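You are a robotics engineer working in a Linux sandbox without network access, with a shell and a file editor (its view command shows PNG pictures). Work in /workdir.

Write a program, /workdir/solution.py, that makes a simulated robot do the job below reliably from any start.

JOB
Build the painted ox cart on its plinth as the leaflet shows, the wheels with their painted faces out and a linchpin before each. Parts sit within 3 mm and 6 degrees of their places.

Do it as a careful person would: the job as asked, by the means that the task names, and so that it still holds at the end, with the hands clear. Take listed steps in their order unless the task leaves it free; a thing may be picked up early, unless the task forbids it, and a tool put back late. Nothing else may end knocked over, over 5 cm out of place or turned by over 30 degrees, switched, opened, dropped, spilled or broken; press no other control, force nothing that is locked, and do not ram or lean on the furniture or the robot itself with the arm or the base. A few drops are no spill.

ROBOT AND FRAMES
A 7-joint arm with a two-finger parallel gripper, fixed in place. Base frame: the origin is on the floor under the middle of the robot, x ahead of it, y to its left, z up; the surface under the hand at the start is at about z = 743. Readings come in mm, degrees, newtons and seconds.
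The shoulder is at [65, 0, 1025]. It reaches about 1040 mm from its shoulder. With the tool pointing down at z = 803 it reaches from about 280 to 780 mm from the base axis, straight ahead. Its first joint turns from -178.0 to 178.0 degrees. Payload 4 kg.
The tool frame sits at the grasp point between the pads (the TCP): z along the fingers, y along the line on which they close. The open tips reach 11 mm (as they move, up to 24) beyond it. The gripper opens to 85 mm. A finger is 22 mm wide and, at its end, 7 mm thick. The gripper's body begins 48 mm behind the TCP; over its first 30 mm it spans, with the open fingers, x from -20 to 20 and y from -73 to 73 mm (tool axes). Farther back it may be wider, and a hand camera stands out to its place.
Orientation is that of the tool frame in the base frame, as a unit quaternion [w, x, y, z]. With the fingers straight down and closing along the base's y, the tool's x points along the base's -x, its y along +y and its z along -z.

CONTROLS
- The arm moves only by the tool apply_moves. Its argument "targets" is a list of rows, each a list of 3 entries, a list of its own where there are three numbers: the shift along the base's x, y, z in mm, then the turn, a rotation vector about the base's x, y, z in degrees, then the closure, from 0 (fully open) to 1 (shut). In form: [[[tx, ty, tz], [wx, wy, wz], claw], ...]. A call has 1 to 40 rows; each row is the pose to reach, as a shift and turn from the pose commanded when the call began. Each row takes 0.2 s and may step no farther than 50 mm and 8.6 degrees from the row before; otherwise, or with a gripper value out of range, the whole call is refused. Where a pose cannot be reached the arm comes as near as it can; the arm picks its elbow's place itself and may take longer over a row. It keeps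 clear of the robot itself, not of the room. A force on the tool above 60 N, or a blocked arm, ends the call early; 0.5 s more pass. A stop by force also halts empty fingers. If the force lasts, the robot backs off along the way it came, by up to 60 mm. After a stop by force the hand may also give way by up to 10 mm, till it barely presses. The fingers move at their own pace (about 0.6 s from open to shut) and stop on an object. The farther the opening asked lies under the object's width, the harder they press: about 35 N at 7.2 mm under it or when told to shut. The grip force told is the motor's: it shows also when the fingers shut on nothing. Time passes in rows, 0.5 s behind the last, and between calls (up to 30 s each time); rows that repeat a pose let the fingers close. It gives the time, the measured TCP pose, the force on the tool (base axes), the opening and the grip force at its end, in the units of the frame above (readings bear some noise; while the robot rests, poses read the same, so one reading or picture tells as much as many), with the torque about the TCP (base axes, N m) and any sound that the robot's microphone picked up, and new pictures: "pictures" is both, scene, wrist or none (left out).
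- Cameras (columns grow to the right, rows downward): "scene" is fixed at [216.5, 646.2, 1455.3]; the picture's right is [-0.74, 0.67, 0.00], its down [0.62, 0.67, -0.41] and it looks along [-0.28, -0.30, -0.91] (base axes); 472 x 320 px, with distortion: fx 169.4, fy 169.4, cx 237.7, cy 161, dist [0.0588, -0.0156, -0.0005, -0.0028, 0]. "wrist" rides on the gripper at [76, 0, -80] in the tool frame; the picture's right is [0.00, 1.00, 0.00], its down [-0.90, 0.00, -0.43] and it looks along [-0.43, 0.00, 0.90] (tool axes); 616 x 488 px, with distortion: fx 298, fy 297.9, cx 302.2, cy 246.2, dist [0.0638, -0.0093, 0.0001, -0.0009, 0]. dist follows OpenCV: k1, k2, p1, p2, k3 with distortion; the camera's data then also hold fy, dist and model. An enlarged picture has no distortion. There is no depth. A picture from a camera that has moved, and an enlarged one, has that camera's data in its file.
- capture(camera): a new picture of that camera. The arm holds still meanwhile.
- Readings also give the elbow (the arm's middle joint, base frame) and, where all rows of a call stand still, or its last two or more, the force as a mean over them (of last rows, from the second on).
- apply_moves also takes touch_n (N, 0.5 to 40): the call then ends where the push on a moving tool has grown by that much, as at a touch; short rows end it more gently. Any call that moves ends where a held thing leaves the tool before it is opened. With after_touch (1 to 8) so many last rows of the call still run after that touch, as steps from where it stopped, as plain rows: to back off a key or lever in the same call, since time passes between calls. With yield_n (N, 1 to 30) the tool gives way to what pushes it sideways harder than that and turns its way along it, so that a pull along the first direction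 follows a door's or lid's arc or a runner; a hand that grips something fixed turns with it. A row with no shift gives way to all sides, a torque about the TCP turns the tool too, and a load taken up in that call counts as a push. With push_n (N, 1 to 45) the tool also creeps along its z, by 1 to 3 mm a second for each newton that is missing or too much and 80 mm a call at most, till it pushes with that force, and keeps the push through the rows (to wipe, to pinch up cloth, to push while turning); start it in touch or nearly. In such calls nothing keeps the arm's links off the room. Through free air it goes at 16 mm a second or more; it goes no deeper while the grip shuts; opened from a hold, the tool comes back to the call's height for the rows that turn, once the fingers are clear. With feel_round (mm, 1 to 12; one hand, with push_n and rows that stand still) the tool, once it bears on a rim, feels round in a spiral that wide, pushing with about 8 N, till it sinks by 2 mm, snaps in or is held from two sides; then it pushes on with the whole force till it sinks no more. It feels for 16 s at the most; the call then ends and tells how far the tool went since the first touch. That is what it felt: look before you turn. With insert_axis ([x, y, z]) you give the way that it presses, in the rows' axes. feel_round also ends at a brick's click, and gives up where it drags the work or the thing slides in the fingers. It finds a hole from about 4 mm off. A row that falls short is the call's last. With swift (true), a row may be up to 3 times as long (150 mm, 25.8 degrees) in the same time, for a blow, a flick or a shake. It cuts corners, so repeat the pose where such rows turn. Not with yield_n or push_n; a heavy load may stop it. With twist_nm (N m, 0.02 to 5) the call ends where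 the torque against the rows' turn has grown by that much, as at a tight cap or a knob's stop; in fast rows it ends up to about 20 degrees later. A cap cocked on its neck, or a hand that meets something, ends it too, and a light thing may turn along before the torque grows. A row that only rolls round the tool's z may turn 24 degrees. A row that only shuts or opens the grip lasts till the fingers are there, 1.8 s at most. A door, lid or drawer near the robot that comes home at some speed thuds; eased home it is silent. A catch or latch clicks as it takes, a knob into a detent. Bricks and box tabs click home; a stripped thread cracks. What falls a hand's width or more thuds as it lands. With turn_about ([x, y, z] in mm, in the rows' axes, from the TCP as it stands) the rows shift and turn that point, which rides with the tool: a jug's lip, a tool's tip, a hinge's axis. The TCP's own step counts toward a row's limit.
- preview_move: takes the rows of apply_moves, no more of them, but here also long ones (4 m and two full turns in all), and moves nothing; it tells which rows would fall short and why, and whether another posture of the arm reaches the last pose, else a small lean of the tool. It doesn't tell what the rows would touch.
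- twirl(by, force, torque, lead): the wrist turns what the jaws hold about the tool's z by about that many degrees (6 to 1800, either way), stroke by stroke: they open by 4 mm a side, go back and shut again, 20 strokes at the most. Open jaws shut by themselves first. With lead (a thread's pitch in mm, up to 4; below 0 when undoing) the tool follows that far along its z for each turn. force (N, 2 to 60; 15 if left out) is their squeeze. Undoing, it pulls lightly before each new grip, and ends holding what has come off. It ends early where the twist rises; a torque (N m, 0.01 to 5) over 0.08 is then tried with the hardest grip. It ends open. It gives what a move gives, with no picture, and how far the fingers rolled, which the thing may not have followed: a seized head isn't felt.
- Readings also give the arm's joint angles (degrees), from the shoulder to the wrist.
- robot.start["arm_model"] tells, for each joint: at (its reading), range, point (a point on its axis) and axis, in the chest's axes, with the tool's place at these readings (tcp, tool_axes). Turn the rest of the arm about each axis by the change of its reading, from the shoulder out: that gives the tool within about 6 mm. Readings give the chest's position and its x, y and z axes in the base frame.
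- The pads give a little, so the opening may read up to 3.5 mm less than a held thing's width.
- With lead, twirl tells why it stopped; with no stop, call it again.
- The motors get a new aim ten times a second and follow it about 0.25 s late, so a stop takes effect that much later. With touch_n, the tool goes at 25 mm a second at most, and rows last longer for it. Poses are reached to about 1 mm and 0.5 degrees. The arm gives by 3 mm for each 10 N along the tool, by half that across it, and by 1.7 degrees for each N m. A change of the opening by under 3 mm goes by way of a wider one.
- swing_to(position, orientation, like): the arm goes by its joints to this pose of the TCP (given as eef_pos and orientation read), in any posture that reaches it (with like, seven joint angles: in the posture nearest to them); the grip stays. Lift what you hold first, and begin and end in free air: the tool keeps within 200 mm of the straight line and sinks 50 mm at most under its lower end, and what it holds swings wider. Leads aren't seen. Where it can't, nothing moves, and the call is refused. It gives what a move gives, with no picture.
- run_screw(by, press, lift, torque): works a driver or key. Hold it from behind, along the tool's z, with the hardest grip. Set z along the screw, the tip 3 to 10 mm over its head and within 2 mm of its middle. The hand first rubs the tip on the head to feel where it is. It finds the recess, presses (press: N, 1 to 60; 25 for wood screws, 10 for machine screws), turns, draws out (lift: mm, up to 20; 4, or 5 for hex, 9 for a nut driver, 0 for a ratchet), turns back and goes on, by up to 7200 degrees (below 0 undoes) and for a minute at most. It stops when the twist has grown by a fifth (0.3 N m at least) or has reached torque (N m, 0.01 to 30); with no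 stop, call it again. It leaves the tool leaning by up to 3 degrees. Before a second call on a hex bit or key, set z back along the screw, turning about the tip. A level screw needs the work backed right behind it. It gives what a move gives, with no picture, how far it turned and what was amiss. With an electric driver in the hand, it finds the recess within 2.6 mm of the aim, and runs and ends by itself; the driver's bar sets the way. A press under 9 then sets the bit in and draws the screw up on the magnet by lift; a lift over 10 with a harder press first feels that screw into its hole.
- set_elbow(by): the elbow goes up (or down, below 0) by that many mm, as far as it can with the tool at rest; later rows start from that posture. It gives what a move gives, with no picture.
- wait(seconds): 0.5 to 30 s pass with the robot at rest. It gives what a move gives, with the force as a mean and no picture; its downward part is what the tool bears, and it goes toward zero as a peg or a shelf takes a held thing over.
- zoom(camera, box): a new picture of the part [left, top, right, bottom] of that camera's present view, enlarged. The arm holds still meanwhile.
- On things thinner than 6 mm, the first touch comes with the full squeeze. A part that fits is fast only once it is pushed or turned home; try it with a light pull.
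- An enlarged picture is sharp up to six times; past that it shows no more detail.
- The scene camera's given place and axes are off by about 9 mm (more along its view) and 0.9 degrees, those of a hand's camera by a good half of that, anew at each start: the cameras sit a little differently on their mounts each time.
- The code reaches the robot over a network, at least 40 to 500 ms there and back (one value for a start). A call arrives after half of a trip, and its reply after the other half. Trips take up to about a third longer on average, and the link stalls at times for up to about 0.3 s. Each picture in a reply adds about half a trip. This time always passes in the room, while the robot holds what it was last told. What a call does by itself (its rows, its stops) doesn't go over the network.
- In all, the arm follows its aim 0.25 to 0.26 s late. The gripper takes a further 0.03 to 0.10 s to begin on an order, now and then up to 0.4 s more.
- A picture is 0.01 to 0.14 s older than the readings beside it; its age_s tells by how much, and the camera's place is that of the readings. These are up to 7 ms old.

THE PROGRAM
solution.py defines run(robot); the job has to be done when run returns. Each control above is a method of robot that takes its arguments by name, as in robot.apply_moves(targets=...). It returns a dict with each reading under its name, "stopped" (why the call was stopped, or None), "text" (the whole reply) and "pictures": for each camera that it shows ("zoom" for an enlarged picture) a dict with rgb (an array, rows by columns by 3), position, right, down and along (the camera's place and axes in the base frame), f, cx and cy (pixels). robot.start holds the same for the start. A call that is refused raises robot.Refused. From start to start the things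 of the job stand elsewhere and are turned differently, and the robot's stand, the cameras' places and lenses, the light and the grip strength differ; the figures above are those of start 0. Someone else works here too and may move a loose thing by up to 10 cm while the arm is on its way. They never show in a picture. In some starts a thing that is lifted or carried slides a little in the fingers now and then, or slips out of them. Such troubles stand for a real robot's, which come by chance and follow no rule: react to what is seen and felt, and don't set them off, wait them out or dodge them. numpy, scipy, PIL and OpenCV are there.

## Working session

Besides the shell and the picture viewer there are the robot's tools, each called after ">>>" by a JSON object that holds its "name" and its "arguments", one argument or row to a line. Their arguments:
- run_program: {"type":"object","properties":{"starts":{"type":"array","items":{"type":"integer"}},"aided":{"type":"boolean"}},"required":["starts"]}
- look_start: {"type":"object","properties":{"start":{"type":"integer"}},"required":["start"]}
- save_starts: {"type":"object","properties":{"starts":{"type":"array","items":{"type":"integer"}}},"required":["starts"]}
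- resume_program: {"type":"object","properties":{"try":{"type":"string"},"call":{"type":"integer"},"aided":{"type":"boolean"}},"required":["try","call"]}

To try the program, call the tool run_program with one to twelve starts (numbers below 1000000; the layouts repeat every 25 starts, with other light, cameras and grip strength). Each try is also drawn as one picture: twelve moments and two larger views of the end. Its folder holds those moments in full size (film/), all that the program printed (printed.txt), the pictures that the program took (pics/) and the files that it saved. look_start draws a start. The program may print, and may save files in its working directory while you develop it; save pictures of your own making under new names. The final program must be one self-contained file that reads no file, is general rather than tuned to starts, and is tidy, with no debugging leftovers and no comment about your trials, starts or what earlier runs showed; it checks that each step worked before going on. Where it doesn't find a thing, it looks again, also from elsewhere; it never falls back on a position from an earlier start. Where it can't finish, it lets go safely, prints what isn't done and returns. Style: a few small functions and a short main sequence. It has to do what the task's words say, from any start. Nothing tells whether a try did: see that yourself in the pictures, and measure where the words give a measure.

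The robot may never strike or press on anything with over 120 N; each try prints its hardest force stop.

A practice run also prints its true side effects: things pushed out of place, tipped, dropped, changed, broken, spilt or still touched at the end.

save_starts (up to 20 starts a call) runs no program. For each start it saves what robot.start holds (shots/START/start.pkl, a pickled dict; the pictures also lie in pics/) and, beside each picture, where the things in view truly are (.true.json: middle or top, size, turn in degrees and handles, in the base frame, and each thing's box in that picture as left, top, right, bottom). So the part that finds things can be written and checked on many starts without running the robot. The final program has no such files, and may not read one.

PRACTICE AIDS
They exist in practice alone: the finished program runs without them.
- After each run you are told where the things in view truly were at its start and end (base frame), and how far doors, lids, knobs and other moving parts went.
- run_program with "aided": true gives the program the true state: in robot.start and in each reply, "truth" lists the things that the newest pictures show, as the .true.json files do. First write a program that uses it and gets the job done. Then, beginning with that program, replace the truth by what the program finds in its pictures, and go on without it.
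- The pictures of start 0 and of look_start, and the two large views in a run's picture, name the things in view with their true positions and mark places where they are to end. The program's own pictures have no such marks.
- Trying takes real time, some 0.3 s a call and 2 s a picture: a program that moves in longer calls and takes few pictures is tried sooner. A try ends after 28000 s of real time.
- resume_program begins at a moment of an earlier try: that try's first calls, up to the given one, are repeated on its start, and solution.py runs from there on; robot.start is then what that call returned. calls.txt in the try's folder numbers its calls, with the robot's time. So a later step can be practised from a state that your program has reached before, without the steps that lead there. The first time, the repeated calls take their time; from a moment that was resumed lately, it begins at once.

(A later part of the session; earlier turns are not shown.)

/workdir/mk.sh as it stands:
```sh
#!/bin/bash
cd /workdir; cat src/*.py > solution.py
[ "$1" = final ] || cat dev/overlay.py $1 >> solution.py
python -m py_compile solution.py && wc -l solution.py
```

```bash
cd /workdir && cat src/10_geom.py src/20_shapes.py
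```

```text
"""Builds the painted ox cart on its plinth, in the order of the leaflet.

Every thing on the table has a model made of convex solids. The models are found in the wrist
camera's pictures by colour and fitted to the edges; the same models keep the hand clear of things.
Lengths are in mm, angles in degrees, and poses are 4 x 4 matrices.
"""
import itertools
from functools import cached_property, lru_cache, partial

import cv2
import numpy as np
from scipy.spatial import ConvexHull, cKDTree
from scipy.spatial.transform import Rotation


# ---------------------------------------------------------------- poses

def pose(x=0.0, y=0.0, z=0.0, rx=0.0, ry=0.0, rz=0.0):
    out = np.eye(4)
    out[:3, :3] = Rotation.from_euler("xyz", [rx, ry, rz], degrees=True).as_matrix()
    out[:3, 3] = x, y, z
    return out


def pose_of(position, axes):
    out = np.eye(4)
    out[:3, :3], out[:3, 3] = Rotation.from_matrix(axes).as_matrix(), position
    return out


def motion(shift=(0, 0, 0), turn=(0, 0, 0), about=(0, 0, 0)):
    """A turn (rotation vector) about a point, then a shift."""
    out = np.eye(4)
    out[:3, :3] = cv2.Rodrigues(np.radians(turn))[0]
    out[:3, 3] = np.add(shift, about) - out[:3, :3] @ about
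    return out


def inv(m):
    return np.linalg.inv(m)


def put(m, points):
    return np.asarray(points, float) @ m[:3, :3].T + m[:3, 3]


def turn_between(a, b):
    """The rotation vector, in base axes, that turns pose a into pose b."""
    return Rotation.from_matrix(b[:3, :3] @ a[:3, :3].T).as_rotvec(degrees=True)


def raised(tool, by):
    return motion([0, 0, by]) @ tool


def part_way(a, b, share):
    return motion((b - a)[:3, 3] * share, turn_between(a, b) * share, a[:3, 3]) @ a


def between(a, b, count):
    return [part_way(a, b, share) for share in np.linspace(0, 1, count)]


def length(v):
    return np.linalg.norm(v, axis=-1)


def unit(v):
    return v / np.maximum(length(v), 1e-9)[..., None]


def heading(v):
    return np.degrees(np.arctan2(v[1], v[0]))


def wrap(angle):
    return (angle + 180) % 360 - 180


# ---------------------------------------------------------------- models

PAINTS = dict(table=(92, 125, 122), brown=(95, 58, 46), wood=(185, 133, 100), red=(188, 60, 52),
              green=(58, 112, 73), orange=(182, 85, 40), rack=(165, 85, 38), sack=(170, 135, 90),
              yellow=(220, 170, 50), brass=(135, 100, 35), blue=(39, 53, 90), tyre=(61, 55, 56),
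              hole=(35, 18, 14), white=(185, 172, 170), hand=(35, 35, 38), motley=(150, 120, 90),
              flower=(150, 120, 90))
PAINT = {name: i for i, name in enumerate(PAINTS)}
PATTERNS = {PAINT["motley"], PAINT["flower"]}


class Shape:
    """A union of convex solids, each given as (paint, corner points)."""

    def __init__(self, *solids):
        planes, edges, self.faces = [], [], []
        for paint, corners in solids:
            hull = ConvexHull(corners)
            planes.append(np.unique(hull.equations.round(5), axis=0))
            normal = hull.equations[:, :3]
            self.faces += zip(hull.points[hull.simplices], normal, itertools.repeat(PAINT[paint]))
            for i, side in np.argwhere(hull.neighbors > np.arange(len(normal))[:, None]):
                j = hull.neighbors[i, side]
                if normal[i] @ normal[j] < 0.9999 and PAINT[paint] not in PATTERNS:
                    a, b = hull.points[np.delete(hull.simplices[i], side)]
                    count = int(length(b - a) / 1.5) + 1
                    along = a + (np.arange(count)[:, None] + 0.5) / count * (b - a)
                    edges.append(np.c_[along, np.tile(np.r_[unit(b - a), normal[i], normal[j], PAINT[paint]],
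                                                      (count, 1))])
        self.planes = np.vstack(planes)
        self.first = np.cumsum([0] + [len(p) for p in planes[:-1]])
        self.paints = np.array([PAINT[paint] for paint, _ in solids])
        edges = np.vstack(edges)
        self.points, self.along, self.normal_a, self.normal_b = np.split(edges[:, :12], 4, axis=1)
        self.edge_paints = edges[:, 12].astype(int)
        self.corners = np.vstack([corners for _, corners in solids])
        self.low, self.high = self.corners.min(0), self.corners.max(0)
        self.middle, self.radius = (self.low + self.high) / 2, length(self.high - self.low) / 2
        self.sparse = self.points[np.unique(self.points // 5, axis=0, return_index=True)[1]]

    def hit(self, origins, rays):
        """How far along each ray the shape is met (inf if not), and the paint there."""
        gap = -(origins @ self.planes[:, :3].T + self.planes[:, 3])
        rate = rays @ self.planes[:, :3].T + 1e-9
        reach = gap / rate
        enter = np.maximum.reduceat(np.where(rate < 0, reach, -np.inf), self.first, axis=1)
        leave = np.minimum.reduceat(np.where(rate > 0, reach, np.inf), self.first, axis=1)
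        enter[(enter > leave) | (enter < 0)] = np.inf
        return enter.min(1), self.paints[enter.argmin(1)]

    def heights(self, points):
        """How far each point is from the shape (below 0 inside)."""
        return np.maximum.reduceat(points @ self.planes[:, :3].T + self.planes[:, 3], self.first, axis=1).min(1)

    def distance(self, points, limit):
        """The least distance of these points from the shape, up to limit."""
        near = ((points > self.low - limit) & (points < self.high + limit)).all(1)
        return self.heights(points[near]).min(initial=limit)

    @cached_property
    def skin(self):
        """Points strewn evenly over the outside, about the middle: their places, normals and paints."""
        triangles, normals, paints = map(np.array, zip(*self.faces))
        area = length(np.cross(triangles[:, 1] - triangles[:, 0], triangles[:, 2] - triangles[:, 0]))
        face = np.searchsorted(np.cumsum(area) / area.sum(), (np.arange(6000) + 0.5) / 6000)
        points = np.einsum("ij,ijk->ik", np.random.default_rng(0).dirichlet([1, 1, 1], 6000), triangles[face])
        outer = np.flatnonzero(self.heights(points + 0.02 * normals[face]) > 0)
        outer = outer[np.linspace(0, len(outer) - 1, 240).astype(int)]
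        return np.float32(points[outer] - self.middle), np.float32(normals[face[outer]]), paints[face[outer]]


def box(xs, ys, zs):
    return np.array(list(itertools.product(xs, ys, zs)), float)


def bar(x, y, zs, at=(0, 0)):
    return box((at[0] - x, at[0] + x), (at[1] - y, at[1] + y), zs)


def rod(profile, at=pose(), sides=20):
    """A solid of revolution about z from (z, radius) pairs."""
    angle = (np.arange(sides) + 0.5) * 2 * np.pi / sides
    return put(at, [(r * np.cos(a), r * np.sin(a), z) for z, r in profile for a in angle])


def plate(outline, half):
    """An outline in x and z, drawn out to both sides along y."""
    return np.array([(x, y, z) for x, z in outline for y in (-half, half)], float)


def mirrored(*solids):
    return [(paint, corners * [side, 1, 1]) for paint, corners in solids for side in (1, -1)]


def hole(radius, *at, **turn):
    return "hole", rod([(-0.05, radius), (0.05, radius)], pose(*at, **turn))


def slot(x, y, z, at=(0, 0)):
    return "hole", bar(x, y, (z - 0.05, z + 0.05), at)


def peg(x, y, foot, top):
    return "wood", rod([(foot, 3), (top - 3, 3), (top, 1.5)], pose(x, y))


def board(half, flowers):
    arch = [((half - 6) * t, 50 + 11.5 * np.cos(t * np.pi / 2)) for t in np.linspace(-1, 1, 13)]
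    stripes = [(paint, bar(half, 2.5, zs)) for paint, zs in (("blue", (0, 4)), ("white", (4, 8)), ("orange", (8, 50)))]
    return Shape(*stripes, ("orange", plate(arch, 2.5)),
                 *[("flower", rod([(-2.55, r), (2.55, r)], pose(x, 0, 30.5, rx=90), 10)) for x, r in flowers])


FOUR = [(1, 1), (1, -1), (-1, 1), (-1, -1)]
SHAPES = {
    # The plinth's frame is the cart's: on the table under the axle, x along the axle, y to the rear.
    "plinth": Shape(("brown", box((-87.2, 87.2), (-234.2, 79.2), (4, 18))), ("brown", bar(40, 10, (0, 67))),
                    ("brown", bar(8, 8, (0, 87), (0, -210))),
                    peg(-30, 0, 67, 113), peg(30, 0, 67, 113), peg(0, -210, 87, 123)),
    "axle": Shape(("green", bar(58, 10, (0, 20))),
                  *mirrored(("green", box((8.6, 58), (-10, 10), (0, 34))), hole(3.5, 30, 0, 34),
                            ("wood", rod([(58, 6.5), (93, 6.5), (96, 4.5)], pose(z=10, ry=90))),
                            hole(2.8, 84, 0, 16.45))),
    "pole": Shape(("red", bar(8, 147.5, (0, 14))), hole(3.5, 0, -127.5, 14), hole(3.5, 0, -127.5, 0)),
    "bed": Shape(("orange", bar(56, 80, (0, 16))), *mirrored(hole(3.5, 30, 0, 16)),
                 *[slot(5, 5, 16, (45 * i, 69 * j)) for i, j in FOUR],
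                 *[("sack", np.vstack([bar(20 - a, 24.5 - b, zs, (0, y)) for a, b, zs in
                                       ((0, 5, (16, 45)), (5, 0, (16, 45)), (5, 5, (16, 50)))]))
                   for y in (-25, 25)]),
    # The wheel's x is its axis, from the plain face to the painted one.
    "wheel": Shape(("tyre", rod([(0, 55), (12, 55)], pose(ry=90), 48)),
                   ("orange", rod([(-0.05, 53.7), (12.05, 53.7)], pose(ry=90), 48)),
                   ("motley", rod([(12, 50), (12.1, 50)], pose(ry=90))),
                   ("blue", rod([(12, 14), (18, 12)], pose(ry=90))),
                   ("blue", rod([(-0.1, 8), (0, 8)], pose(ry=90)))),
    "linchpin": Shape(("yellow", rod([(0, 5.9), (18.5, 5.9), (20, 4.7)])),
                      ("brass", rod([(-17.7, 0.9), (-15.5, 2.1), (0, 2.1)]))),
    "stake": Shape(("blue", bar(4.5, 4.5, (0, 60))), ("wood", bar(4.5, 4.5, (-14, 0))),
                   ("yellow", rod([(60, 2.5), (63, 4.4), (69, 1.6)], sides=10)),
                   *[("blue", np.vstack([bar(3, 3, (0, 55), (6 * i, 6 * j)), bar(1.4, 1.4, (59,), (6 * i, 6 * j))]))
                     for i, j in FOUR]),
    "long board": board(63.6, [(0, 19), (39, 12), (-39, 12)]),
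    "short board": board(39.8, [(0, 19)]),
    "yoke": Shape(("yellow", bar(8.6, 8, (6, 22))), hole(3.5, 0, 0, 22), *mirrored(
        ("yellow", plate([(8.6, 0), (20, 0), (25, 8), (25, 23), (8.6, 22)], 8)),
        ("yellow", plate([(25, 8), (42, 12), (42, 24.2), (25, 23)], 8)),
        ("yellow", plate([(42, 12), (57, 8), (57, 21), (42, 24.2)], 8)),
        ("yellow", plate([(57, 8), (62, 0), (72, 0), (73.8, 14), (72, 18), (57, 21)], 8)))),
    "wheel rest": Shape(("rack", bar(29.5, 54.5, (0, 24))), slot(7, 40, 24)),
    "stake rack": Shape(("rack", bar(72, 48, (0, 25))), hole(3.3, 48, 24, 25), hole(3.3, 48, -24, 25),
                        *[slot(6, 6, 25, (24 * i - 24, 24 * j)) for i, j in FOUR]),
    "board rack": Shape(("rack", bar(78, 85, (0, 17))), *[slot(67.3, 3.3, 17, (0, y)) for y in (-66, -22, 22, 66)]),
    "tin": Shape(("red", rod([(0, 37.5), (34, 37.5)], sides=32))),
    "leaflet": Shape(("white", plate([(0, 0), (150, 0), (150, 258)], 211))),
    "mast": Shape(("hand", rod([(740, 35), (1600, 35)], pose(-60, 155), 8))),
}

# What stands together on the table at the start, the one at the bottom first.
WHEEL_IN_REST = [("wheel rest", pose()), ("wheel", pose(-6, 0, 61))]
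BOARD_SLOTS = [("short board" if y < 0 else "long board", pose(0, y, 5)) for y in (-66, -22, 22, 66)]
STAKE_SOCKETS = [("stake", pose(24 * i - 24, 24 * j, 25)) for i, j in FOUR]
KITS = [[("plinth", pose())], [("axle", pose())], [("pole", pose())], [("bed", pose())], [("yoke", pose())],
        [("board rack", pose()), *BOARD_SLOTS], [("stake rack", pose()), *STAKE_SOCKETS],
        WHEEL_IN_REST, WHEEL_IN_REST, [("tin", pose())], [("leaflet", pose())]]
SMALL_KITS = [[("linchpin", pose(z=5.9, ry=90))]] * 2


def tip_reach(width):
    """How far the finger tips reach beyond the TCP at this opening."""
    return np.sqrt(57 ** 2 - (width / 2 - 5.5) ** 2) - 32.7


@lru_cache(None)
def hand_shape(width):
    """The gripper, and with some margin its camera and the wrist, in the tool's frame."""
    y, tip = width / 2, tip_reach(width)
    finger = [box((-11, 11), (y, y + 7.5), (tip - 38, tip)), box((-10, 10), (y + 7, y + 13), (tip - 44, tip - 6)),
              np.vstack([box((-19, 19), (y, y + 12), (tip - 43,)), box((-19, 19), (6, 22), (-82,))]),
              np.vstack([box((-14, 14), (y + 3, y + 14), (tip - 38,)), box((-14, 14), (y + 28,), (tip - 48,)),
                         box((-14, 14), (20, 61 + width / 7), (-64 - width / 5, -75 - width / 5))])]
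    body = [bar(20, 20, (-105, -48)), bar(20, 43, (-105, -66)), rod([(-240, 43), (-98, 43)], sides=10),
            rod([(-360, 60), (-250, 60), (-230, 43)], sides=10), box((-60, -30), (-26, 26), (-126, -79)),
            box((30, 81), (-52, 52), (-168, -133)), box((30, 70), (-12, 12), (-130, -100)),
            plate([(56, -91), (87, -76), (103, -107), (71, -122)], 19)]
    return Shape(*[("hand", c * [1, side, 1]) for c in finger for side in (1, -1)], *[("hand", c) for c in body])


class Thing:
    def __init__(self, name, at, shape=None):
        self.name, self.pose, self.shape = name, at, shape or SHAPES[name]

    @property
    def middle(self):
        return put(self.pose, self.shape.middle)


def clearance(a, others, limit=12.0):
    """The gap between a thing and the nearest of the others, up to limit."""
    for b in others:
        if length(a.middle - b.middle) < a.shape.radius + b.shape.radius + limit:
            a_in_b = inv(b.pose) @ a.pose
            limit = min(b.shape.distance(put(a_in_b, a.shape.sparse), limit),
                        a.shape.distance(put(inv(a_in_b), b.shape.sparse), limit))
    return limit


def lowest(things):
    return min(put(thing.pose, thing.shape.corners)[:, 2].min() for thing in things)


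def highest(things):
    return max(put(thing.pose, thing.shape.corners)[:, 2].max() for thing in things)
```

```bash
cd /workdir && cat src/30_vision.py src/35_search.py src/37_locate.py
```

```text
# ---------------------------------------------------------------- seeing

def tint(rgb):
    """Two measures of hue and a weak one of brightness, which shading changes little."""
    total = rgb.sum(-1) + 30
    return np.stack([(rgb[..., 0] - rgb[..., 1]) / total, (rgb[..., 2] - rgb[..., 1]) / total,
                     0.1 * np.log(total)], -1)


TINTS = tint(np.array(list(PAINTS.values()), np.float32))


class Lens:
    """What is learnt about the wrist camera: its true place against the reported one, and its colour cast."""

    def __init__(self):
        self.mount, self.gains = np.eye(4), np.ones(3, np.float32)

    def balance(self, views):
        """Sets the gains so that the table has its known colour."""
        rgb = np.vstack([view.rgb[::4, ::4].reshape(-1, 3) for view in views])
        table = rgb[length(tint(rgb) - TINTS[PAINT["table"]]) < 0.08]
        self.gains = np.float32(PAINTS["table"] / np.median(table, axis=0))


class View:
    """A picture without distortion, with the things that ride with the camera and block its sight."""

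    def __init__(self, picture, lens, riders=()):
        self.lens, self.riders = lens, list(riders)
        self.focal = np.array([picture["f"], picture.get("fy", picture["f"])])
        self.centre = np.array([picture["cx"], picture["cy"]])
        self.reported = pose_of(picture["position"], np.c_[picture["right"], picture["down"], picture["along"]])
        self.rgb = np.ascontiguousarray(picture["rgb"]).astype(np.float32)
        self.size = np.array(self.rgb.shape[1::-1])
        if "dist" in picture:
            matrix, bend = np.r_[np.c_[np.diag(self.focal), self.centre], [[0, 0, 1]]], np.array(picture["dist"], float)
            plain = cv2.getOptimalNewCameraMatrix(matrix, bend, self.size.tolist(), 0)[0]
            self.rgb = cv2.undistort(self.rgb, matrix, bend, None, plain)
            self.focal, self.centre = plain.diagonal()[:2], plain[:2, 2]

    @property
    def pose(self):
        return self.reported @ self.lens.mount

    @cached_property
    def free(self):
        """A mask, at a quarter of the size, of where no rider blocks the sight."""
        pixels = np.mgrid[0:self.size[0]:4, 0:self.size[1]:4].T
        depth, _ = cast(self.riders, self.pose[:3, 3], self.rays(pixels.reshape(-1, 2)))
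        return cv2.erode(np.isinf(depth).reshape(pixels.shape[:2]).astype(np.float32), np.ones((7, 7)))

    def project(self, points):
        local = put(inv(self.pose), points)
        return local[..., :2] / np.maximum(local[..., 2:], 1.0) * self.focal + self.centre

    def rays(self, pixels):
        return unit(np.c_[(pixels - self.centre) / self.focal, np.ones(len(pixels))]) @ self.pose[:3, :3].T

    def shows(self, pixels, margin=2):
        return ((pixels > margin) & (pixels < self.size - 1 - margin)).all(-1)

    def colours(self, pixels):
        return cv2.remap(self.rgb, pixels.astype(np.float32), None, cv2.INTER_LINEAR,
                         borderMode=cv2.BORDER_REPLICATE) * self.lens.gains


def cast(things, origin, rays):
    """For rays from a point: the distance to the first thing met, and its paint."""
    depth, paint = np.full(len(rays), np.inf), np.full(len(rays), PAINT["table"])
    for thing in things:
        to_middle = thing.middle - origin
        near = np.flatnonzero(to_middle @ to_middle - (rays @ to_middle) ** 2 < thing.shape.radius ** 2)
        if len(near):
            reach, met = thing.shape.hit(put(inv(thing.pose), origin), rays[near] @ thing.pose[:3, :3])
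            first = reach < depth[near]
            depth[near[first]], paint[near[first]] = reach[first], met[first]
    return depth, paint


def outline(thing, view, scene):
    """Visible points of a thing's outline, their outward directions in the picture, and the paints on both sides."""
    shape, eye = thing.shape, view.pose[:3, 3]
    sight = shape.points - put(inv(thing.pose), eye)
    rim = np.flatnonzero((sight * shape.normal_a).sum(1) * (sight * shape.normal_b).sum(1) < 0)
    pixels = view.project(put(thing.pose, shape.points[rim]))
    rim, pixels = rim[view.shows(pixels, 4)], pixels[view.shows(pixels, 4)]
    spaced = np.unique(np.c_[pixels // 4, shape.edge_paints[rim]], axis=0, return_index=True)[1]
    rim, pixels = rim[spaced], pixels[spaced]
    points = shape.points[rim]
    normals = unit(view.project(put(thing.pose, points + 0.1 * shape.along[rim])) - pixels)[:, ::-1] * [1, -1]
    back = np.abs((sight[rim] * shape.normal_a[rim]).sum(1, keepdims=True)) * shape.normal_b[rim]
    back += np.abs((sight[rim] * shape.normal_b[rim]).sum(1, keepdims=True)) * shape.normal_a[rim]
    normals *= np.sign(((view.project(put(thing.pose, points + 0.1 * unit(back))) - pixels) * normals).sum(1))[:, None]
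    scene = [thing] + [t for t in [*scene, *view.riders] if t is not thing]
    distance = length(sight[rim])
    ahead, _ = cast(scene, eye, view.rays(pixels + 0.05 * normals))
    behind, outer = cast(scene, eye, view.rays(pixels + 1.5 * normals))
    _, inner = cast(scene, eye, view.rays(pixels - 1.5 * normals))
    keep = (ahead > distance - 0.7) & (inner == shape.edge_paints[rim]) & (outer != PAINT["hand"])
    keep &= (outer != inner) | (behind > distance + 8)
    return points[keep], normals[keep], inner[keep], outer[keep]


def match_edges(view, pixels, normals, inner, outer, span):
    """Looks along each normal for an edge between the expected paints; gives its offset and a weight."""
    steps = np.arange(-span - 3, span + 3.1, 0.5)
    line = pixels[:, None] + steps[:, None] * normals[:, None]
    rgb = sum(view.colours(line + k * normals[:, None, ::-1] * [1, -1]) for k in (-1, 0, 1)) / 3
    emphasis = np.where(inner[:, None, None] == PAINT["hole"], [0.2, 0.2, 1.3], 1.0)
    tints = tint(rgb) * emphasis
    inside, outside = (tints[:, :-10] + tints[:, 2:-8]) / 2, (tints[:, 8:-2] + tints[:, 10:]) / 2
    change = rgb[:, 7:-3] - rgb[:, 3:-7]
    strength = length(change - 0.6 * change.mean(-1, keepdims=True))
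    own, expected = TINTS[inner][:, None] * emphasis, (TINTS[inner] - TINTS[outer])[:, None] * emphasis
    size = length(expected) + 0.02
    as_expected = np.clip(((inside - outside) * expected).sum(-1) / size ** 2, 0, 0.6) / 0.6
    leaves_own = np.clip((length(outside - own) - length(inside - own)) / 0.15, 0, 1)
    score = np.maximum(as_expected, 0.7 * leaves_own) + 0.3 * (inner == outer)[:, None]
    score *= strength / (strength + 8) / (1 + (length(inside - own) / 0.2) ** 4)
    score *= 1 - 0.25 * (steps[5:-5] / span) ** 2
    before, here, after = strength[:, :-2], strength[:, 1:-1], strength[:, 2:]
    score = score[:, 1:-1] * ((here >= before) & (here > after))
    best = np.arange(len(pixels)), score.argmax(1)
    before, here, after = before[best], here[best], after[best]
    offset = steps[6:-6][best[1]] + np.clip(0.25 * (before - after) / (before - 2 * here + after - 1e-6), -0.5, 0.5)
    return offset, np.where(score[best] > 0.12, score[best], 0)


class Body:
    """Things that move as one in a fit. play is how far they may shift and turn along the axes of frame."""

    def __init__(self, things, play, frame=None):
        self.things, self.play = things, np.array(play, float)
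        self.frame = motion(things[0].middle) if frame is None else frame
        self.moved, self.quality, self.seen = np.zeros(6), 0.0, 0

    def move(self, step):
        change = self.frame @ motion(step[:3], step[3:]) @ inv(self.frame)
        self.moved += step
        for thing in self.things:
            thing.pose = change @ thing.pose


def edge_terms(body, view, scene, slack):
    """For each outline point: its sort, its miss in pixels, its weight, and how body and camera change the miss."""
    parts = [(thing, *outline(thing, view, scene)) for thing in body.things]
    points = np.vstack([put(thing.pose, local) for thing, local, *_ in parts])
    if len(points) < 5:
        return np.zeros(0, int), np.zeros(0), np.zeros(0), np.zeros((0, 6)), np.zeros((0, 6))
    normals, inner, outer = (np.concatenate([part[i] for part in parts]) for i in (2, 3, 4))
    local = put(inv(view.pose), points)
    span = np.clip(round(slack * view.focal[0] / np.median(local[:, 2])), 2, 45)
    offset, weight = match_edges(view, view.project(points), normals, inner, outer, span)
    pull = normals * view.focal / local[:, 2:]
    pull = np.c_[pull, -(pull * local[:, :2]).sum(1) / local[:, 2]]
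    in_frame = pull @ view.pose[:3, :3].T @ body.frame[:3, :3]
    lever = put(inv(body.frame), points)
    sorts = 4 * inner + np.int32(np.round(heading(normals.T) / 90) % 4)
    return (sorts, offset, weight, np.c_[in_frame, np.radians(np.cross(lever, in_frame))],
            -np.c_[pull, np.radians(np.cross(local, pull))])


def fit(bodies, views, scene, slacks=(6, 3, 1.5, 0.7), mount_play=0.0):
    """Moves the bodies (and, given play, the camera on its mount) till their outlines lie on the pictures' edges.

    Each slack is how far, in mm, one round looks for the edges. A body's quality is the share of its outline found;
    edges of a rare sort, by paint and direction, count for more.
    """
    play = np.concatenate([body.play for body in bodies] + [mount_play * np.array([5, 5, 5, 0.6, 0.6, 0.6])])
    lens, mount_moved = views[0].lens, np.zeros(6)
    for slack in slacks:
        sorts, misses, weights, rows, owners, scales = [], [], [], [], [], []
        for (i, body), view in itertools.product(enumerate(bodies), views):
            sort, miss, weight, by_body, by_mount = edge_terms(body, view, scene, slack)
            row = np.zeros((len(miss), len(play)))
            row[:, 6 * i:6 * i + 6], row[:, -6:] = by_body, by_mount
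            sorts.append(sort), misses.append(miss), rows.append(row * play), owners.append(np.full(len(miss), i))
            weights.append(weight * min(1.0, 60 / (len(miss) + 1)))
            scales.append(length(by_body[:, :3]))
        sort, miss, weight, owner, scale = map(np.concatenate, (sorts, misses, weights, owners, scales))
        rows = np.vstack(rows)
        moved = np.concatenate([body.moved for body in bodies] + [mount_moved]) / np.maximum(play, 1e-9)
        step = np.zeros(len(play))
        for share in (1, 0.7, 0.5, 0.35, 0.25, 0.2, 0.15, 0.15):
            trust = weight / (1 + ((miss - rows @ step) / np.maximum(share * slack * scale, 0.7)) ** 2) ** 2
            step = np.linalg.solve(rows.T * trust @ rows + np.eye(len(play)), rows.T @ (trust * miss) - moved)
        found = (weight > 0) & (np.abs(miss - rows @ step) < np.maximum(1.2, 0.5 * scale))
        step *= play
        for i, body in enumerate(bodies):
            body.move(step[6 * i:6 * i + 6])
            body.seen = (owner == i).sum()
            counts, hits = (np.bincount(sort[owner == i], w) for w in (None, found[owner == i]))
            body.quality = (hits / np.sqrt(counts + 4)).sum() / max((counts / np.sqrt(counts + 4)).sum(), 3)
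        mount_moved += step[-6:]
        lens.mount = lens.mount @ motion(step[-6:-3], step[-3:])
    return bodies[0].quality


def resemblance(tints, paint):
    if paint == PAINT["motley"]:
        return 0.5 * (1 - resemblance(tints, PAINT["table"]))
    if paint == PAINT["flower"]:
        return np.maximum(resemblance(tints, PAINT["motley"]), resemblance(tints, PAINT["orange"]))
    miss = tints - TINTS[paint]
    return np.exp(np.einsum("...i,...i", miss, miss) / -0.012)


def spread_out(points, count):
    """The indices of so many of the points, as far apart as can be."""
    chosen, gap = [], length(points - points.mean(0))
    for _ in range(count):
        chosen.append(gap.argmax())
        gap = np.minimum(gap if len(chosen) > 1 else np.inf, length(points - points[chosen[-1]]))
    return chosen


def top_view(things):
    """For each paint, spots (x, y, height) that show from above of things on a table at z = 0, or around them."""
    corners = np.vstack([put(thing.pose, thing.shape.corners) for thing in things])
    first, last = corners.min(0)[:2] - 16, corners.max(0)[:2] + 16
    step = max(1.0, length(last - first) / 200)
    x, y = np.meshgrid(np.arange(first[0], last[0], step), np.arange(first[1], last[1], step))
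    eye = np.r_[(first + last) / 2, 1e5]
    depth, paint = cast(things, eye, unit(np.c_[x.ravel(), y.ravel(), np.zeros(x.size)] - eye))
    spots = np.c_[x.ravel(), y.ravel(), 8 * np.round(np.nan_to_num(eye[2] - depth, neginf=0) / 8)]
    covered, low = np.isfinite(depth), spots[:, 2] < 130
    inset, gap, low_gap = (step * cv2.distanceTransform(np.uint8(mask).reshape(x.shape), cv2.DIST_L2, 3).ravel()
                           for mask in (covered, ~covered, ~(covered & low)))
    usable = (inset > min(4, inset.max() / 4)) & low | (gap > 8) & (low_gap < 13)
    by_paint = {one: spots[usable & (paint == one)] for one in set(paint[usable]) - PATTERNS - {PAINT["hole"]}}
    return {one: own[spread_out(own[:, :2], int(min(np.sqrt(len(own)) * step, 50)) + 1)]
            for one, own in by_paint.items()}


def expectation(view, things):
    """Two maps at half the picture's size: how far off the known things are, and how well they explain its colours."""
    pixels = np.mgrid[0:view.size[0]:2, 0:view.size[1]:2].T
    coarse = pixels[::2, ::2]
    depth, paint = (cv2.resize(np.float32(one).reshape(coarse.shape[:2]), pixels.shape[1::-1], interpolation=0)
                    for one in cast(things, view.pose[:3, 3], view.rays(coarse.reshape(-1, 2))))
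    tints, explained = tint(view.colours(pixels)), np.zeros_like(depth)
    for one in set(np.unique(paint).astype(int)) - {PAINT["table"]}:
        near = cv2.dilate(np.uint8(paint == one), np.ones((5, 5))) > 0
        explained[near] = np.maximum(explained[near], resemblance(tints[near], one))
    return np.minimum(depth, 1e4), explained


class Overview:
    """Maps of a square of the table: how well the pictures show a paint that is new there, at a height over a cell."""

    def __init__(self, views, centre, half, table, known):
        self.views, self.table, self.cell = views, table, max(2.0, half / 150)
        self.expected = [expectation(view, known) for view in views]
        steps = np.arange(-half, half, self.cell)
        self.grid = np.stack(np.meshgrid(centre[0] + steps, centre[1] + steps, indexing="ij"), -1)
        self.size, self.border = len(steps), int(320 / self.cell)
        self.maps = {}

    def add_level(self, height, paints):
        points = np.dstack([self.grid, np.full((self.size, self.size), self.table + height)])
        likes, frees = [], []
        for view, maps in zip(self.views, self.expected):
            at = np.float32(view.project(points))
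            depth, explained = (cv2.remap(one, at / 2, None, cv2.INTER_NEAREST) for one in maps)
            free = cv2.remap(view.free, at / 4, None, cv2.INTER_LINEAR)
            free[depth < length(points - view.pose[:3, 3]) - 30] = 0
            tints = tint(view.colours(at))
            bare = resemblance(tints, PAINT["table"])
            likes.append([free * np.maximum(bare, explained) if paint == PAINT["table"] else
                          free * np.maximum(resemblance(tints, paint) - explained, 0) * (1 - bare ** 2)
                          for paint in paints])
            frees.append(free)
        for paint, like in zip(paints, np.swapaxes(likes, 0, 1)):
            like = like.max(0) if paint == PAINT["table"] else like.sum(0) / np.maximum(sum(frees), 1)
            self.maps[height, paint] = cv2.GaussianBlur(like + 0.1 * (1 - np.max(frees, 0)), (0, 0), 0.6)

    def scores(self, spots, yaws):
        """For each yaw: the mean, geometric over the paints, of the likeness at the spots when moved to each cell."""
        needed = {(height, paint) for paint, own in spots.items() for height in own[:, 2]}
        for level in {height for height, _ in needed - set(self.maps)}:
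            self.add_level(level, [paint for height, paint in needed if height == level])
        padded = {key: np.pad(self.maps[key], self.border) for key in needed}
        total = np.zeros((len(yaws), self.size, self.size), np.float32)
        for (k, yaw), (paint, own) in itertools.product(enumerate(yaws), spots.items()):
            cells = np.int32(put(pose(rz=yaw), own) / self.cell + self.border + 0.5)
            summed = sum(padded[height, paint][i:i + self.size, j:j + self.size]
                         for (i, j, _), height in zip(cells, own[:, 2]))
            total[k] += np.log(summed / len(own) + 0.03) * len(own) ** 0.5
        return np.exp(total / sum(len(own) ** 0.5 for own in spots.values()))

    def matches(self, things, others):
        """Free places for the things' common origin where the colours agree, the best first, each with its score."""
        yaws, near = np.arange(0, 360, 6), int(20 / self.cell)
        scores = self.scores(top_view(things), yaws)
        for other in others:
            cells = np.int32((put(other.pose, other.shape.corners)[:, :2] - self.grid[0, 0]) / self.cell)
            scores *= cv2.fillConvexPoly(np.ones_like(scores[0]), cv2.convexHull(cells[:, ::-1].copy()), 0)
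        for _ in range(40):
            k, i, j = np.unravel_index(scores.argmax(), scores.shape)
            yield scores[k, i, j], pose(*self.grid[i, j], self.table, rz=yaws[k])
            scores[np.abs(wrap(yaws - yaws[k])) < 50, max(i - near, 0):i + near, max(j - near, 0):j + near] = 0


def search(kit, overview, others):
    """The best place on the table for a kit of (name, pose) among other things: its rating, and the things there."""
    found = []
    for score, place in overview.matches([Thing(*item) for item in kit], others):
        things = [Thing(name, place @ at) for name, at in kit]
        if len(found) == 8 or any(rating ** 2 > score for rating, _ in found):
            break
        if clearance(things[0], others) > -4:
            quality = fit([Body(things, [10, 10, 0, 0, 0, 8])], overview.views, others + things, (12, 6, 3, 2))
            found.append((np.sqrt(quality * score) * (clearance(things[0], others) > -2), things))
    return max(found, key=lambda entry: entry[0], default=(0.0, []))


def faces_right(wheel, views, scene):
    """Tells whether the pictures show the wheel's painted face, which is less orange, where its pose has it."""
    ring, vote = rod([(0, 24), (0, 33), (0, 42)], pose(ry=90)), 0.0
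    for view, side in itertools.product(views, (-1, 1)):
        points, eye = put(wheel.pose, ring + [6 + 6.2 * side, 0, 0]), view.pose[:3, 3]
        facing, pixels = side * unit(eye - points) @ wheel.pose[:3, 0], view.project(points)
        depth, _ = cast([*scene, *view.riders], eye, unit(points - eye))
        seen = view.shows(pixels) & (facing > 0.15) & (depth > length(points - eye) - 2)
        vote += side * (0.2 - tint(view.colours(pixels[None])[0])[seen, 0]).sum()
    return vote >= 0


SQUARE_TURNS = Rotation.create_group("O")
TUMBLING = [5, 5, 5, 10, 10, 10]


class Table:
    """The table's top under some things: its height, the spots of it that the pictures show, and its sides."""

    def __init__(self, views, things):
        self.height = np.median([lowest([thing]) for thing in things])
        spots, bare = np.insert(np.mgrid[-500:1400:10, -1000:1400:10].T * 1.0, 2, self.height, -1), 0
        for view in views:
            pixels = view.project(spots)
            bare += view.shows(pixels) & (resemblance(tint(view.colours(pixels)), PAINT["table"]) > 0.8)
        _, labels, stats, _ = cv2.connectedComponentsWithStats(cv2.erode(np.uint8(bare > 0), np.ones((3, 3))))
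        self.spots = spots[labels == 1 + stats[1:, cv2.CC_STAT_AREA].argmax()]
        corners = [put(thing.pose, thing.shape.corners) for thing in things]
        self.sides = ConvexHull(np.vstack([self.spots, *corners])[:, :2]).equations

    def margin(self, points):
        """How far inside the table's edge the points are."""
        return -(points[..., :2] @ self.sides[:, :2].T + self.sides[:, 2]).max(-1)


class Evidence:
    """For each paint and pixel of a picture: how much better that paint explains it than the known things do.

    The leaflet and the room beyond the table may be of any colour.
    """

    def __init__(self, view, known, table):
        pixels = np.mgrid[0:view.size[0]:2, 0:view.size[1]:2].T
        self.view, self.eye, tints = view, np.float32(view.pose[:3, 3]), tint(view.colours(pixels))
        depth, explained = expectation(view, known)
        rays = view.rays(pixels.reshape(-1, 2)).reshape(*depth.shape, 3)
        to_table = (self.eye[2] - table.height) / np.maximum(-rays[..., 2], 0.01)
        beyond = (table.margin(self.eye + rays * to_table[..., None]) < 0) & (depth > to_table)
        printed = expectation(view, [thing for thing in known if thing.name == "leaflet"])[0] < 1e4
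        explained = np.max([explained, resemblance(tints, PAINT["table"]), beyond,
                            cv2.dilate(np.uint8(printed), np.ones((9, 9)))], 0)
        free = cv2.remap(view.free, np.float32(pixels / 4), None, cv2.INTER_LINEAR)
        self.depth = np.float32(np.minimum(depth, to_table))
        self.gains = np.float32([free * np.log((resemblance(tints, paint) + 0.08) / (explained + 0.08))
                                 for paint in PAINT.values()])

    def at(self, points, paints):
        """The gain of these paints at these points; none where they are hidden."""
        pixels = self.view.project(points)
        column, row = np.moveaxis(np.int32(np.clip(pixels / 2 + 0.5, 0, self.view.size // 2 - 1)), -1, 0)
        seen = self.view.shows(pixels) & (self.depth[row, column] > length(points - self.eye) - 8)
        return seen * self.gains[paints, row, column]


def support(shape, middles, turns, evidence, every=1):
    """How much the pictures speak for a shape at each of many poses."""
    points, normals, paints = (one[::every] for one in shape.skin)
    axes = np.float32(np.swapaxes(turns, 1, 2))
    points, normals = points @ axes + np.float32(middles[:, None]), normals @ axes
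    return sum((np.maximum(np.einsum("ijk,ijk->ij", normals, unit(one.eye - points)), 0)
                * one.at(points, paints)).mean(1) for one in evidence)


def first_guesses(shape, evidence, table, rng, count):
    """Poses that have some point of the shape where the pictures show its paint and nothing known explains it."""
    points, _, paints = shape.skin
    own, spots = rng.integers(len(points), size=(len(evidence), 60000)), []
    for one in evidence:
        pixels = rng.uniform(0, one.view.size - 1, (60000, 2))
        reach = one.depth[tuple(np.int32(pixels / 2).T[::-1])] - rng.exponential(25, 60000)
        spots.append(one.eye + one.view.rays(pixels) * reach[:, None])
    own, spots = own.ravel(), np.vstack(spots)
    merit = sum(one.at(spots, paints[own]) for one in evidence) + rng.gumbel(size=len(own)) * 0.7
    best = np.argsort(-merit * (spots[:, 2] > table))[:count]
    yaws = Rotation.from_rotvec(rng.uniform(0, 7, (count, 1)) * [0, 0, 1])
    tilts = Rotation.from_rotvec(rng.normal(size=(count, 3)) * rng.choice([0.02, 0.6], (count, 1)))
    turns = tilts * yaws * SQUARE_TURNS[rng.integers(24, size=count)]
    return spots[best] - turns.apply(points[own[best]]), turns.as_matrix()


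def climb(shape, middles, turns, evidence, table, rng, scales, every):
    """Nudges many poses at random by these scales in turn, and keeps each nudge that the pictures favour."""
    hull = shape.corners[ConvexHull(shape.corners).vertices] - shape.middle
    scores = np.full(len(middles), -np.inf)
    for scale in (0, *scales):
        nudge = rng.normal(size=(len(middles), 6)) * scale * (rng.random((len(middles), 6)) < 0.5)
        new_turns = turns @ Rotation.from_rotvec(nudge[:, 3:] / length(np.cross(np.eye(3), shape.high - shape.middle))
                                                 ).as_matrix()
        new_middles = middles + nudge[:, :3]
        new_middles[:, 2] = np.maximum(new_middles[:, 2], table - (new_turns[:, 2] @ hull.T).min(1))
        new_scores = support(shape, new_middles, new_turns, evidence, every)
        better = new_scores > scores
        middles[better], turns[better], scores[better] = new_middles[better], new_turns[better], new_scores[better]
    order = np.argsort(-scores)
    return middles[order], turns[order], scores[order]


def distinct(shape, middles, turns, count):
    """The first so many poses that differ from each other by some mm at least."""
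    marks, chosen = box(*zip(shape.low - shape.middle, shape.high - shape.middle)) @ np.swapaxes(turns, 1, 2), []
    marks += middles[:, None]
    for i in range(len(marks)):
        if len(chosen) < count and (length(marks[chosen] - marks[i]).max(1) > 10).all():
            chosen.append(i)
    return [pose_of(middles[i] - turns[i] @ shape.middle, turns[i]) for i in chosen]


def rolled_up(name, at):
    """The same pose, but that a round part is rolled about its axis to a set side up."""
    up = at[2, :3]
    rolls = {"wheel": pose(rx=heading([up[2], -up[1]])), "linchpin": pose(rz=heading(-up))}
    return at @ rolls.get(name, pose())


def laid_flat(name, at, table, within):
    """The nearest pose with one of a part's axes upright, and on the table if it is within so far of it."""
    part = Thing(name, rolled_up(name, at))
    k = np.abs(part.pose[2, :3]).argmax()
    axis = part.pose[:3, k] * np.sign(part.pose[2, k])
    turn = unit(np.cross(axis, [0, 0, 1])) * np.degrees(np.arccos(min(axis[2], 1)))
    part.pose = motion(turn=turn, about=part.middle) @ part.pose
    sink = table - lowest([part])
    return raised(part.pose, sink) if sink > -within else part.pose


def flips(shape):
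    """The square turns about a shape's middle after which it fills about the same box."""
    half = shape.high - shape.middle
    return [motion(turn=turn.as_rotvec(degrees=True), about=shape.middle) for turn in SQUARE_TURNS
            if np.abs(turn.apply(half)) @ unit(half) > 0.9 * shape.radius]


def likely_poses(shape, evidence, table, hints):
    """Some poses that the colours speak for, the best first, and how much they speak for that one."""
    rng, size = np.random.default_rng(len(evidence)), shape.radius ** 0.5
    middles, turns = first_guesses(shape, evidence, table, rng, 1500)
    middles, turns, _ = climb(shape, middles, turns, evidence, table, rng, [1.5 * size] * 12, 3)
    middles, turns, _ = climb(shape, middles[:300], turns[:300], evidence, table, rng, np.linspace(size, 2, 40), 2)
    poses = np.array([at @ flip for at in distinct(shape, middles, turns, 8) for flip in flips(shape)] + hints)
    middles, turns, scores = climb(shape, poses[:, :3] @ np.r_[shape.middle, 1], poses[:, :3, :3], evidence, table, rng,
                                   np.geomspace(0.6 * size, 1, 70), 1)
    return distinct(shape, middles, turns, 10), scores[0]


def buried(part, things):
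    """The share of a part that would be inside other things."""
    points, normals, _ = part.shape.skin
    inner = put(part.pose, points - 2 * normals + part.shape.middle)
    return np.any([thing.shape.heights(put(inv(thing.pose), inner)) < 1 for thing in things], axis=0).mean()


def locate(name, views, known, table, guess, places):
    """Finds a part however it lies among known things: gives a rating and its pose.

    The guess is tried too. The places that it may have dropped into, and for a board the rack's slots, are favoured.
    """
    shape, evidence, table = SHAPES[name], [Evidence(view, known, table) for view in views], table.height
    racks = [thing for thing in known if thing.name == "board rack" and "board" in name]
    places = places + [rack.pose @ at for rack in racks for _, at in BOARD_SLOTS]
    starts, best_colour = likely_poses(shape, evidence, table, [guess, *places])

    def attempt(start, play, bonus):
        part = Thing(name, start)
        body = Body([part], play)
        quality = fit([body], views, known, (6, 3, 1.5, 1)) * min(body.seen / shape.radius / 1.5, 1)
        lack = best_colour - support(shape, part.middle[None], part.pose[None, :3, :3], evidence)[0]
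        share = np.clip(1 - lack / max(best_colour, shape.radius * len(views) / 1500), 0.01, 1)
        return quality * share ** 0.5 + bonus - 2 * max(buried(part, known) - 0.3, 0), rolled_up(name, part.pose)

    found = sorted((attempt(start, TUMBLING, 0) for start in [*starts, guess, *places]), key=lambda entry: -entry[0])
    for flat in ([laid_flat(name, at, table, 4) for _, at in found[1:6]]
                 + [laid_flat(name, found[0][1] @ flip, table, 9) for flip in flips(shape)]):
        on_table = lowest([Thing(name, flat)]) < table + 0.1
        found.append(attempt(flat, [5, 5, 0 if on_table else 5, 0, 0, 10], 0.04 + 0.06 * on_table))
    return max(found + [attempt(place, [5, 5, 0, 3, 3, 3], 0.12) for place in places], key=lambda entry: entry[0])
```

```bash
cd /workdir && cat dev/overlay.py; cat dev/util.py; cat dev/pd.py; cat dev/rs.sh; cat dev/resume.py; ls dev; ls runs/027_start203
```

```text
# ======== development overlay ========
import pickle, time, os, traceback, warnings
warnings.simplefilter("ignore")
np.set_printoptions(suppress=True, precision=2, linewidth=200)
_LOG = open("log.txt", "w"); _REC = []; _S = dict(n=0, bench=None, calls=0)
def desc(M):
    return '[%.1f %.1f %.1f | %.1f %.1f %.1f]' % (*M[:3, 3], *Rotation.from_matrix(M[:3, :3]).as_euler('xyz', degrees=True))
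def _fmt(x):
    if isinstance(x, np.ndarray) and x.shape == (4, 4): return desc(x)
    if isinstance(x, (float, np.floating)): return '%.2f' % x
    return str(x)
def note(*a):
    b = _S['bench']
    _LOG.write('%6.1f c%-3d %s\n' % (b.arm.reading['time'] if b else 0, _S['calls'], ' '.join(map(_fmt, a)))); _LOG.flush()
_print = print
def print(*a):
    note('PRINT', *a)
    if str(a[0]).startswith(('Not done', 'The ox')): _print(*a)
_init = Bench.__init__
def _binit(self, robot):
    _init(self, robot); _S['bench'] = self
Bench.__init__ = _binit
_call = Arm.call
def _c(self, control, aim, **k):
    try: r = _call(self, control, aim, **k)
    except self.robot.Refused as e:
        note('   REFUSED', control, str(e)[:150], aim, np.round(k.get('like', []))); raise
    finally: _S['calls'] += 1
    ex = {a: b for a, b in k.items() if a not in ('targets', 'position', 'orientation', 'like')}
    t = k.get('targets')
    note('   .', control[:5], (len(t), np.round(t[-1][0], 1).tolist(), round(t[-1][2], 2)) if t else '', ex or '', self.pose, 'e', (self.pose - aim)[:3, 3].round(1), 'w%.1f' % self.width,
         'F', self.reading.get('ft_force'), (r or '')[:75])
    if (r and 'as much as was asked' not in r) or 'feel_round' in k or 'sound' in self.reading['text'] or 'thud' in self.reading['text']: note('     TEXT', self.reading['text'].replace('\n', ' / ')[:700])
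    return r
Arm.call = _c
_look = Bench.look
def _l(self):
    cap = self.arm.robot.capture; got = {}
    class R:
        def __getattr__(s, n): return getattr(rob, n)
        def capture(s, **k):
            got.update(cap(**k)); return got
    rob = self.arm.robot; self.arm.robot = R()
    try: v = _look(self)
    finally: self.arm.robot = rob; _S['calls'] += 1
    _S['n'] += 1; v.n = _S['n']; v.truth = got.get('truth')
    pic = dict(got['pictures']['wrist']); pic['rgb'] = cv2.imencode('.jpg', pic['rgb'], [1, 97, cv2.IMWRITE_JPEG_SAMPLING_FACTOR, cv2.IMWRITE_JPEG_SAMPLING_FACTOR_444])[1]
    _REC.append(dict(n=v.n, pic=pic, tool=self.arm.pose, width=self.arm.width, truth=v.truth, mount=self.lens.mount, gains=self.lens.gains, call=_S['calls'],
                     groups=[[(t.name, t.pose) for t in g] for g in self.groups], held=self.held and self.held.part.name, in_hand=self.held and self.held.at, anchor=self.held and self.held.anchor, fits=[], doubted=[t.name for t in self.doubted]))
    note('  look', v.n, list(got) if v.n == 1 else '')
    return v
Bench.look = _l
_fit = fit
def fit(bodies, views, scene, *a, **k):
    q = _fit(bodies, views, scene, *a, **k)
    if len(bodies) < 3 and hasattr(views[-1], 'n') and not _S.get('search'):
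        for b in bodies:
            note('     fit', [v.n for v in views], b.things[0].name, len(b.things), 'q', b.quality, 'n', b.seen, b.moved)
            _REC[views[-1].n - 1]['fits'].append(([(t.name, t.pose) for t in b.things], b.quality))
    elif len(bodies) > 3:
        note('mount', views[0].lens.mount, views[0].lens.gains, ' '.join('%s %.2f z%.1f;' % (b.things[0].name, b.quality, b.things[0].pose[2, 3] - TABLE) for b in bodies))
    return q
_search = search
def search(kit, *a, **k):
    _S['search'] = 1; r = _search(kit, *a, **k); _S['search'] = 0; note('   search', kit[0][0], r[0], r[1][0].pose if r[1] else ''); return r
TN = {'yoke': 'ox yoke', 'stake': 'grooved stake', 'long board': 'long cart board', 'short board': 'short cart board', 'wheel': 'cart wheel', 'axle': 'cart axle', 'pole': 'cart pole', 'linchpin': 'linchpin', 'bed': 'cart bed'}
def terr(v, thing):
    t = getattr(v, 'truth', None)
    if not t: return ''
    c = [x for x in (t['things'] if isinstance(t, dict) else t) if x['name'] == TN.get(thing.name)]
    if not c: return 'T?'
    x = min(c, key=lambda x: length(thing.middle - x['centre'])); return 'Terr %s tilt %d' % ((thing.middle - x['centre']).round(1), x['tilt'])
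_locate = locate
def locate(name, views, *a):
    _S['search'] = 1; t0 = time.process_time(); r = _locate(name, views, *a); _S['search'] = 0
    _REC[views[-1].n - 1]['fits'].append(([(name, r[1])], r[0]))
    note('locate', name, [v.n for v in views], r[0], r[1], terr(views[-1], Thing(name, r[1])), 't%.0f' % (time.process_time() - t0)); return r
_track = Held.track
def _t(self, view, *a):
    _S['search'] = 1; _track(self, view, *a); _S['search'] = 0
    _REC[view.n - 1]['fits'].append(([(self.part.name, view.riders[1].pose)], 1))
    note('  held', view.n, self.part.name, self.slid.round(1), terr(view, view.riders[1]))
Held.track = _t
_run = run
def run(robot):
    t0 = time.process_time()
    try: _run(robot)
    except Exception:
        note(traceback.format_exc()); _print(traceback.format_exc()[-400:])
    finally:
        note('cpu', time.process_time() - t0); pickle.dump(_REC, open('rec.pkl', 'wb'))
import glob,json,sys,pickle,time,os
import numpy as np
from PIL import Image
np.set_printoptions(suppress=True,precision=2,linewidth=160)
for _f in sorted(glob.glob('/workdir/src/*.py')): exec(compile(open(_f).read(),_f,'exec'))
sys.path.insert(0,'/workdir')
from mont import mont
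def loadpic(f):
    d=json.load(open(f[:-3]+'json')); d={k:(np.array(v) if isinstance(v,list) else v) for k,v in d.items()}; d['rgb']=np.array(Image.open(f).convert('RGB')); return d
CAM0=pose_of([77,0,-82],np.c_[[0,1,0],[-.9023,0,-.431],[-.431,0,.9023]])
def loadview(f,lens,w=85):
    v=View(loadpic(f),lens); v.name=f; v.riders=[Thing('hand',v.reported@inv(CAM0),hand_shape(w))]; return v
def draw(v,things,scene,S=1,crop=None):
    im=cv2.resize(np.clip(v.rgb,0,255).astype(np.uint8),None,fx=S,fy=S,interpolation=cv2.INTER_CUBIC)
    for t in things:
        P,N,a,b=outline(t,v,scene)
        if not len(P): continue
        uv=v.project(put(t.pose,P)); off,w=match_edges(v,uv,N,a,b,3)
        for p,o,ww in zip(uv,off,w):
            c=(0,255,0) if ww>0 and abs(o)<1.2 else (255,255,0) if ww>0 else (255,0,255)
            x,y=((p+.5)*S-.5).round().astype(int); im[y:y+1+(S>1),x:x+1+(S>1)]=c
    return im
def desc(M):
    return '%7.1f %7.1f %6.1f | %6.1f %6.1f %6.1f'%(*M[:3,3],*Rotation.from_matrix(M[:3,:3]).as_euler('xyz',degrees=True))
def loadrec(run):
    d=sorted(glob.glob(f'/workdir/runs/{run}*'),key=len)[0]
    return pickle.load(open(d+'/rec.pkl','rb'))
class FakeRobot: start=pickle.load(open('/workdir/shots/0/start.pkl','rb'))
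def bench_at(r):
    b=Bench(FakeRobot); b.groups=[[Thing(*t) for t in g] for g in r['groups']]; b.lens.mount=r['mount']; b.lens.gains=r['gains']
    b.arm.reading=dict(b.arm.reading); b.arm.reading.update(eef_pos=r['tool'][:3,3],orientation=np.roll(Rotation.from_matrix(r['tool'][:3,:3]).as_quat(),1),gripper_width=r['width'])
    if r['held']: b.held=Held(Thing(r['held'],r['tool']@r['in_hand']),r.get('anchor',r['in_hand']),round(r['width']),GRIPPED,[]); b.held.at=r['in_hand']
    return b
def view_at(r,b=None):
    b=b or bench_at(r); p=dict(r['pic']); p['rgb']=cv2.imdecode(p['rgb'],1); return View(p,b.lens,b.load(r['tool']))
def note(*a): pass

def table_of(R,b):
    fv=[]
    for r in R[:9]:
        bb=bench_at(r); bb.lens=b.lens; fv.append(view_at(r,bb))
    r=next(x for x in R if len(x['groups'])>8 and x['n']>10)
    return Table(fv,[Thing(*g[0]) for g in r['groups'] if g[0][0] not in ('tin','leaflet')])
from util import *
def note(*a): pass
def state(run,n):
    R=loadrec(run); r=R[n-1]; b=bench_at(r)
    b.table=table_of(R,b)
    for things,q in r['fits']:
        for name,P in things:
            c=[t for t in b.things if t.name==name and len(b.group_of(t))==1]
            if c and len(things)==1: c[-1].pose=P
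    b.arm.reading['gripper_width']=20
    return b
if __name__=='__main__':
    b=state(sys.argv[1],int(sys.argv[2])); step=int(sys.argv[3]); name=STEPS[step][0]
    seats=seats_for(b,*STEPS[step]); parts=b.loose(name); print(b.table.height,[desc(p.pose) for p in parts])
    t=time.time(); g=choose_grip(b,parts); print('any grip',g and (g.cost,g.width,desc(g.tool),g.opening),time.time()-t)
    t=time.time(); D=detours_for(b,name,seats); print(len(D),time.time()-t)
    for d in D[::len(KINDS[name].twins)]: print('  ',d.host and d.host.name,desc(d.pose()),round(d.cost,1))
    t=time.time(); g=choose_grip(b,parts,seats+D); print('grip',g and (g.cost,g.width,desc(g.tool),g.opening),time.time()-t)
#!/bin/bash
# rs.sh RUN PIC MORE CAP
cd /workdir; (cat dev/resume.py; echo "RUN, PIC, MORE, CAP = '$1', $2, $3, $4") > tmp/rs.py; ./mk.sh tmp/rs.py
python -c "
import pickle; r=pickle.load(open('/workdir/runs/$1/rec.pkl','rb'))[$2-1]; print('call',r['call'],r['doubted'],r['held'],r['width'])"


# ======== resume (development only) ========
import glob
def _view(r, b):
    p = dict(r['pic']); p['rgb'] = cv2.imdecode(p['rgb'], 1)
    return View(p, b.lens, [Thing('hand', r['tool'], hand_shape(round(r['width'])))])
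def restore(robot, run, n):
    """the bench as it was at picture n of a run; resume at the call of that picture"""
    R = pickle.load(open(f'/workdir/runs/{run}/rec.pkl', 'rb')); r = R[n - 1]
    b = Bench(robot); b.groups = [[Thing(*t) for t in g] for g in r['groups']]; b.lens.mount = r['mount']; b.lens.gains = r['gains']
    b.arm.closure = 0.0 if r['width'] > 80 else float(1 - r['width'] / 85); _S['calls'] = r['call']
    f = next(x for x in R if len(x['groups']) > 8 and x['n'] > 10)
    b.table = Table([_view(x, b) for x in R[:9]], [Thing(*g[0]) for g in f['groups'] if g[0][0] not in ('tin', 'leaflet')])
    for part in b.cart[1:]:
        steps = [s for s in range(16) if STEPS[s][0] == part.name]
        b.mounted[part] = min(steps, key=lambda s: length((seats_for(b, *STEPS[s])[0].pose() - part.pose)[:3, 3]))
    for name in r['doubted']:
        part = [g[0] for g in b.groups if g[0].name == name][-1]; b.doubt(part)
    first = min(s for s in range(16) if STEPS[s][0] in (r['doubted'] or [STEPS[undone(b)[0]][0]])) if r['doubted'] else 0
    for s in undone(b):
        if s < first: b.mounted[Thing(STEPS[s][0], pose(z=-1000))] = s
    return b
def _resumed(robot):
    b = restore(robot, RUN, PIC); step0 = len(b.mounted); n = 0
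    while len(b.mounted) < step0 + MORE and _S['calls'] < _S.setdefault('c0', _S['calls']) + CAP and undone(b) and n < 30:
        attempt(b, advance); n += 1
    _print('mounted', len(b.mounted) - step0, 'calls', _S['calls'] - _S['c0'])
    FINISH(b)
FINISH = lambda b: None
_run = _resumed
b1.py
b2.py
cal1.py
crop.py
data.py
dr.py
drops.py
e_drop.py
e_slip.py
eng.py
g1.py
g2.py
g3.py
gaps.py
h1.py
h2.py
inh.py
inject.py
l1.py
l2.pkl
l2.py
l3.py
l4.pkl
l4.py
l5.py
last.py
m2.py
m3.py
map.py
n1.py
overlay.py
p1.py
p2.py
p3.py
p4.py
p5.py
p6.py
pd.py
q1.py
q2.py
rect.py
rect2.py
resume.py
rs.sh
s2.pkl
show.py
shows.py
skip.py
sv.py
t1.py
t10.py
t2.py
t3.py
t4.py
t5.py
t6.py
t7.py
t8.py
t9.py
tri.py
util.py
v1.py
v2.py
v3.py
w1.py
w2.py
x1.pkl
x2.py
calls.txt
film
film.png
log.txt
pics
printed.txt
rec.pkl
solution.py
```

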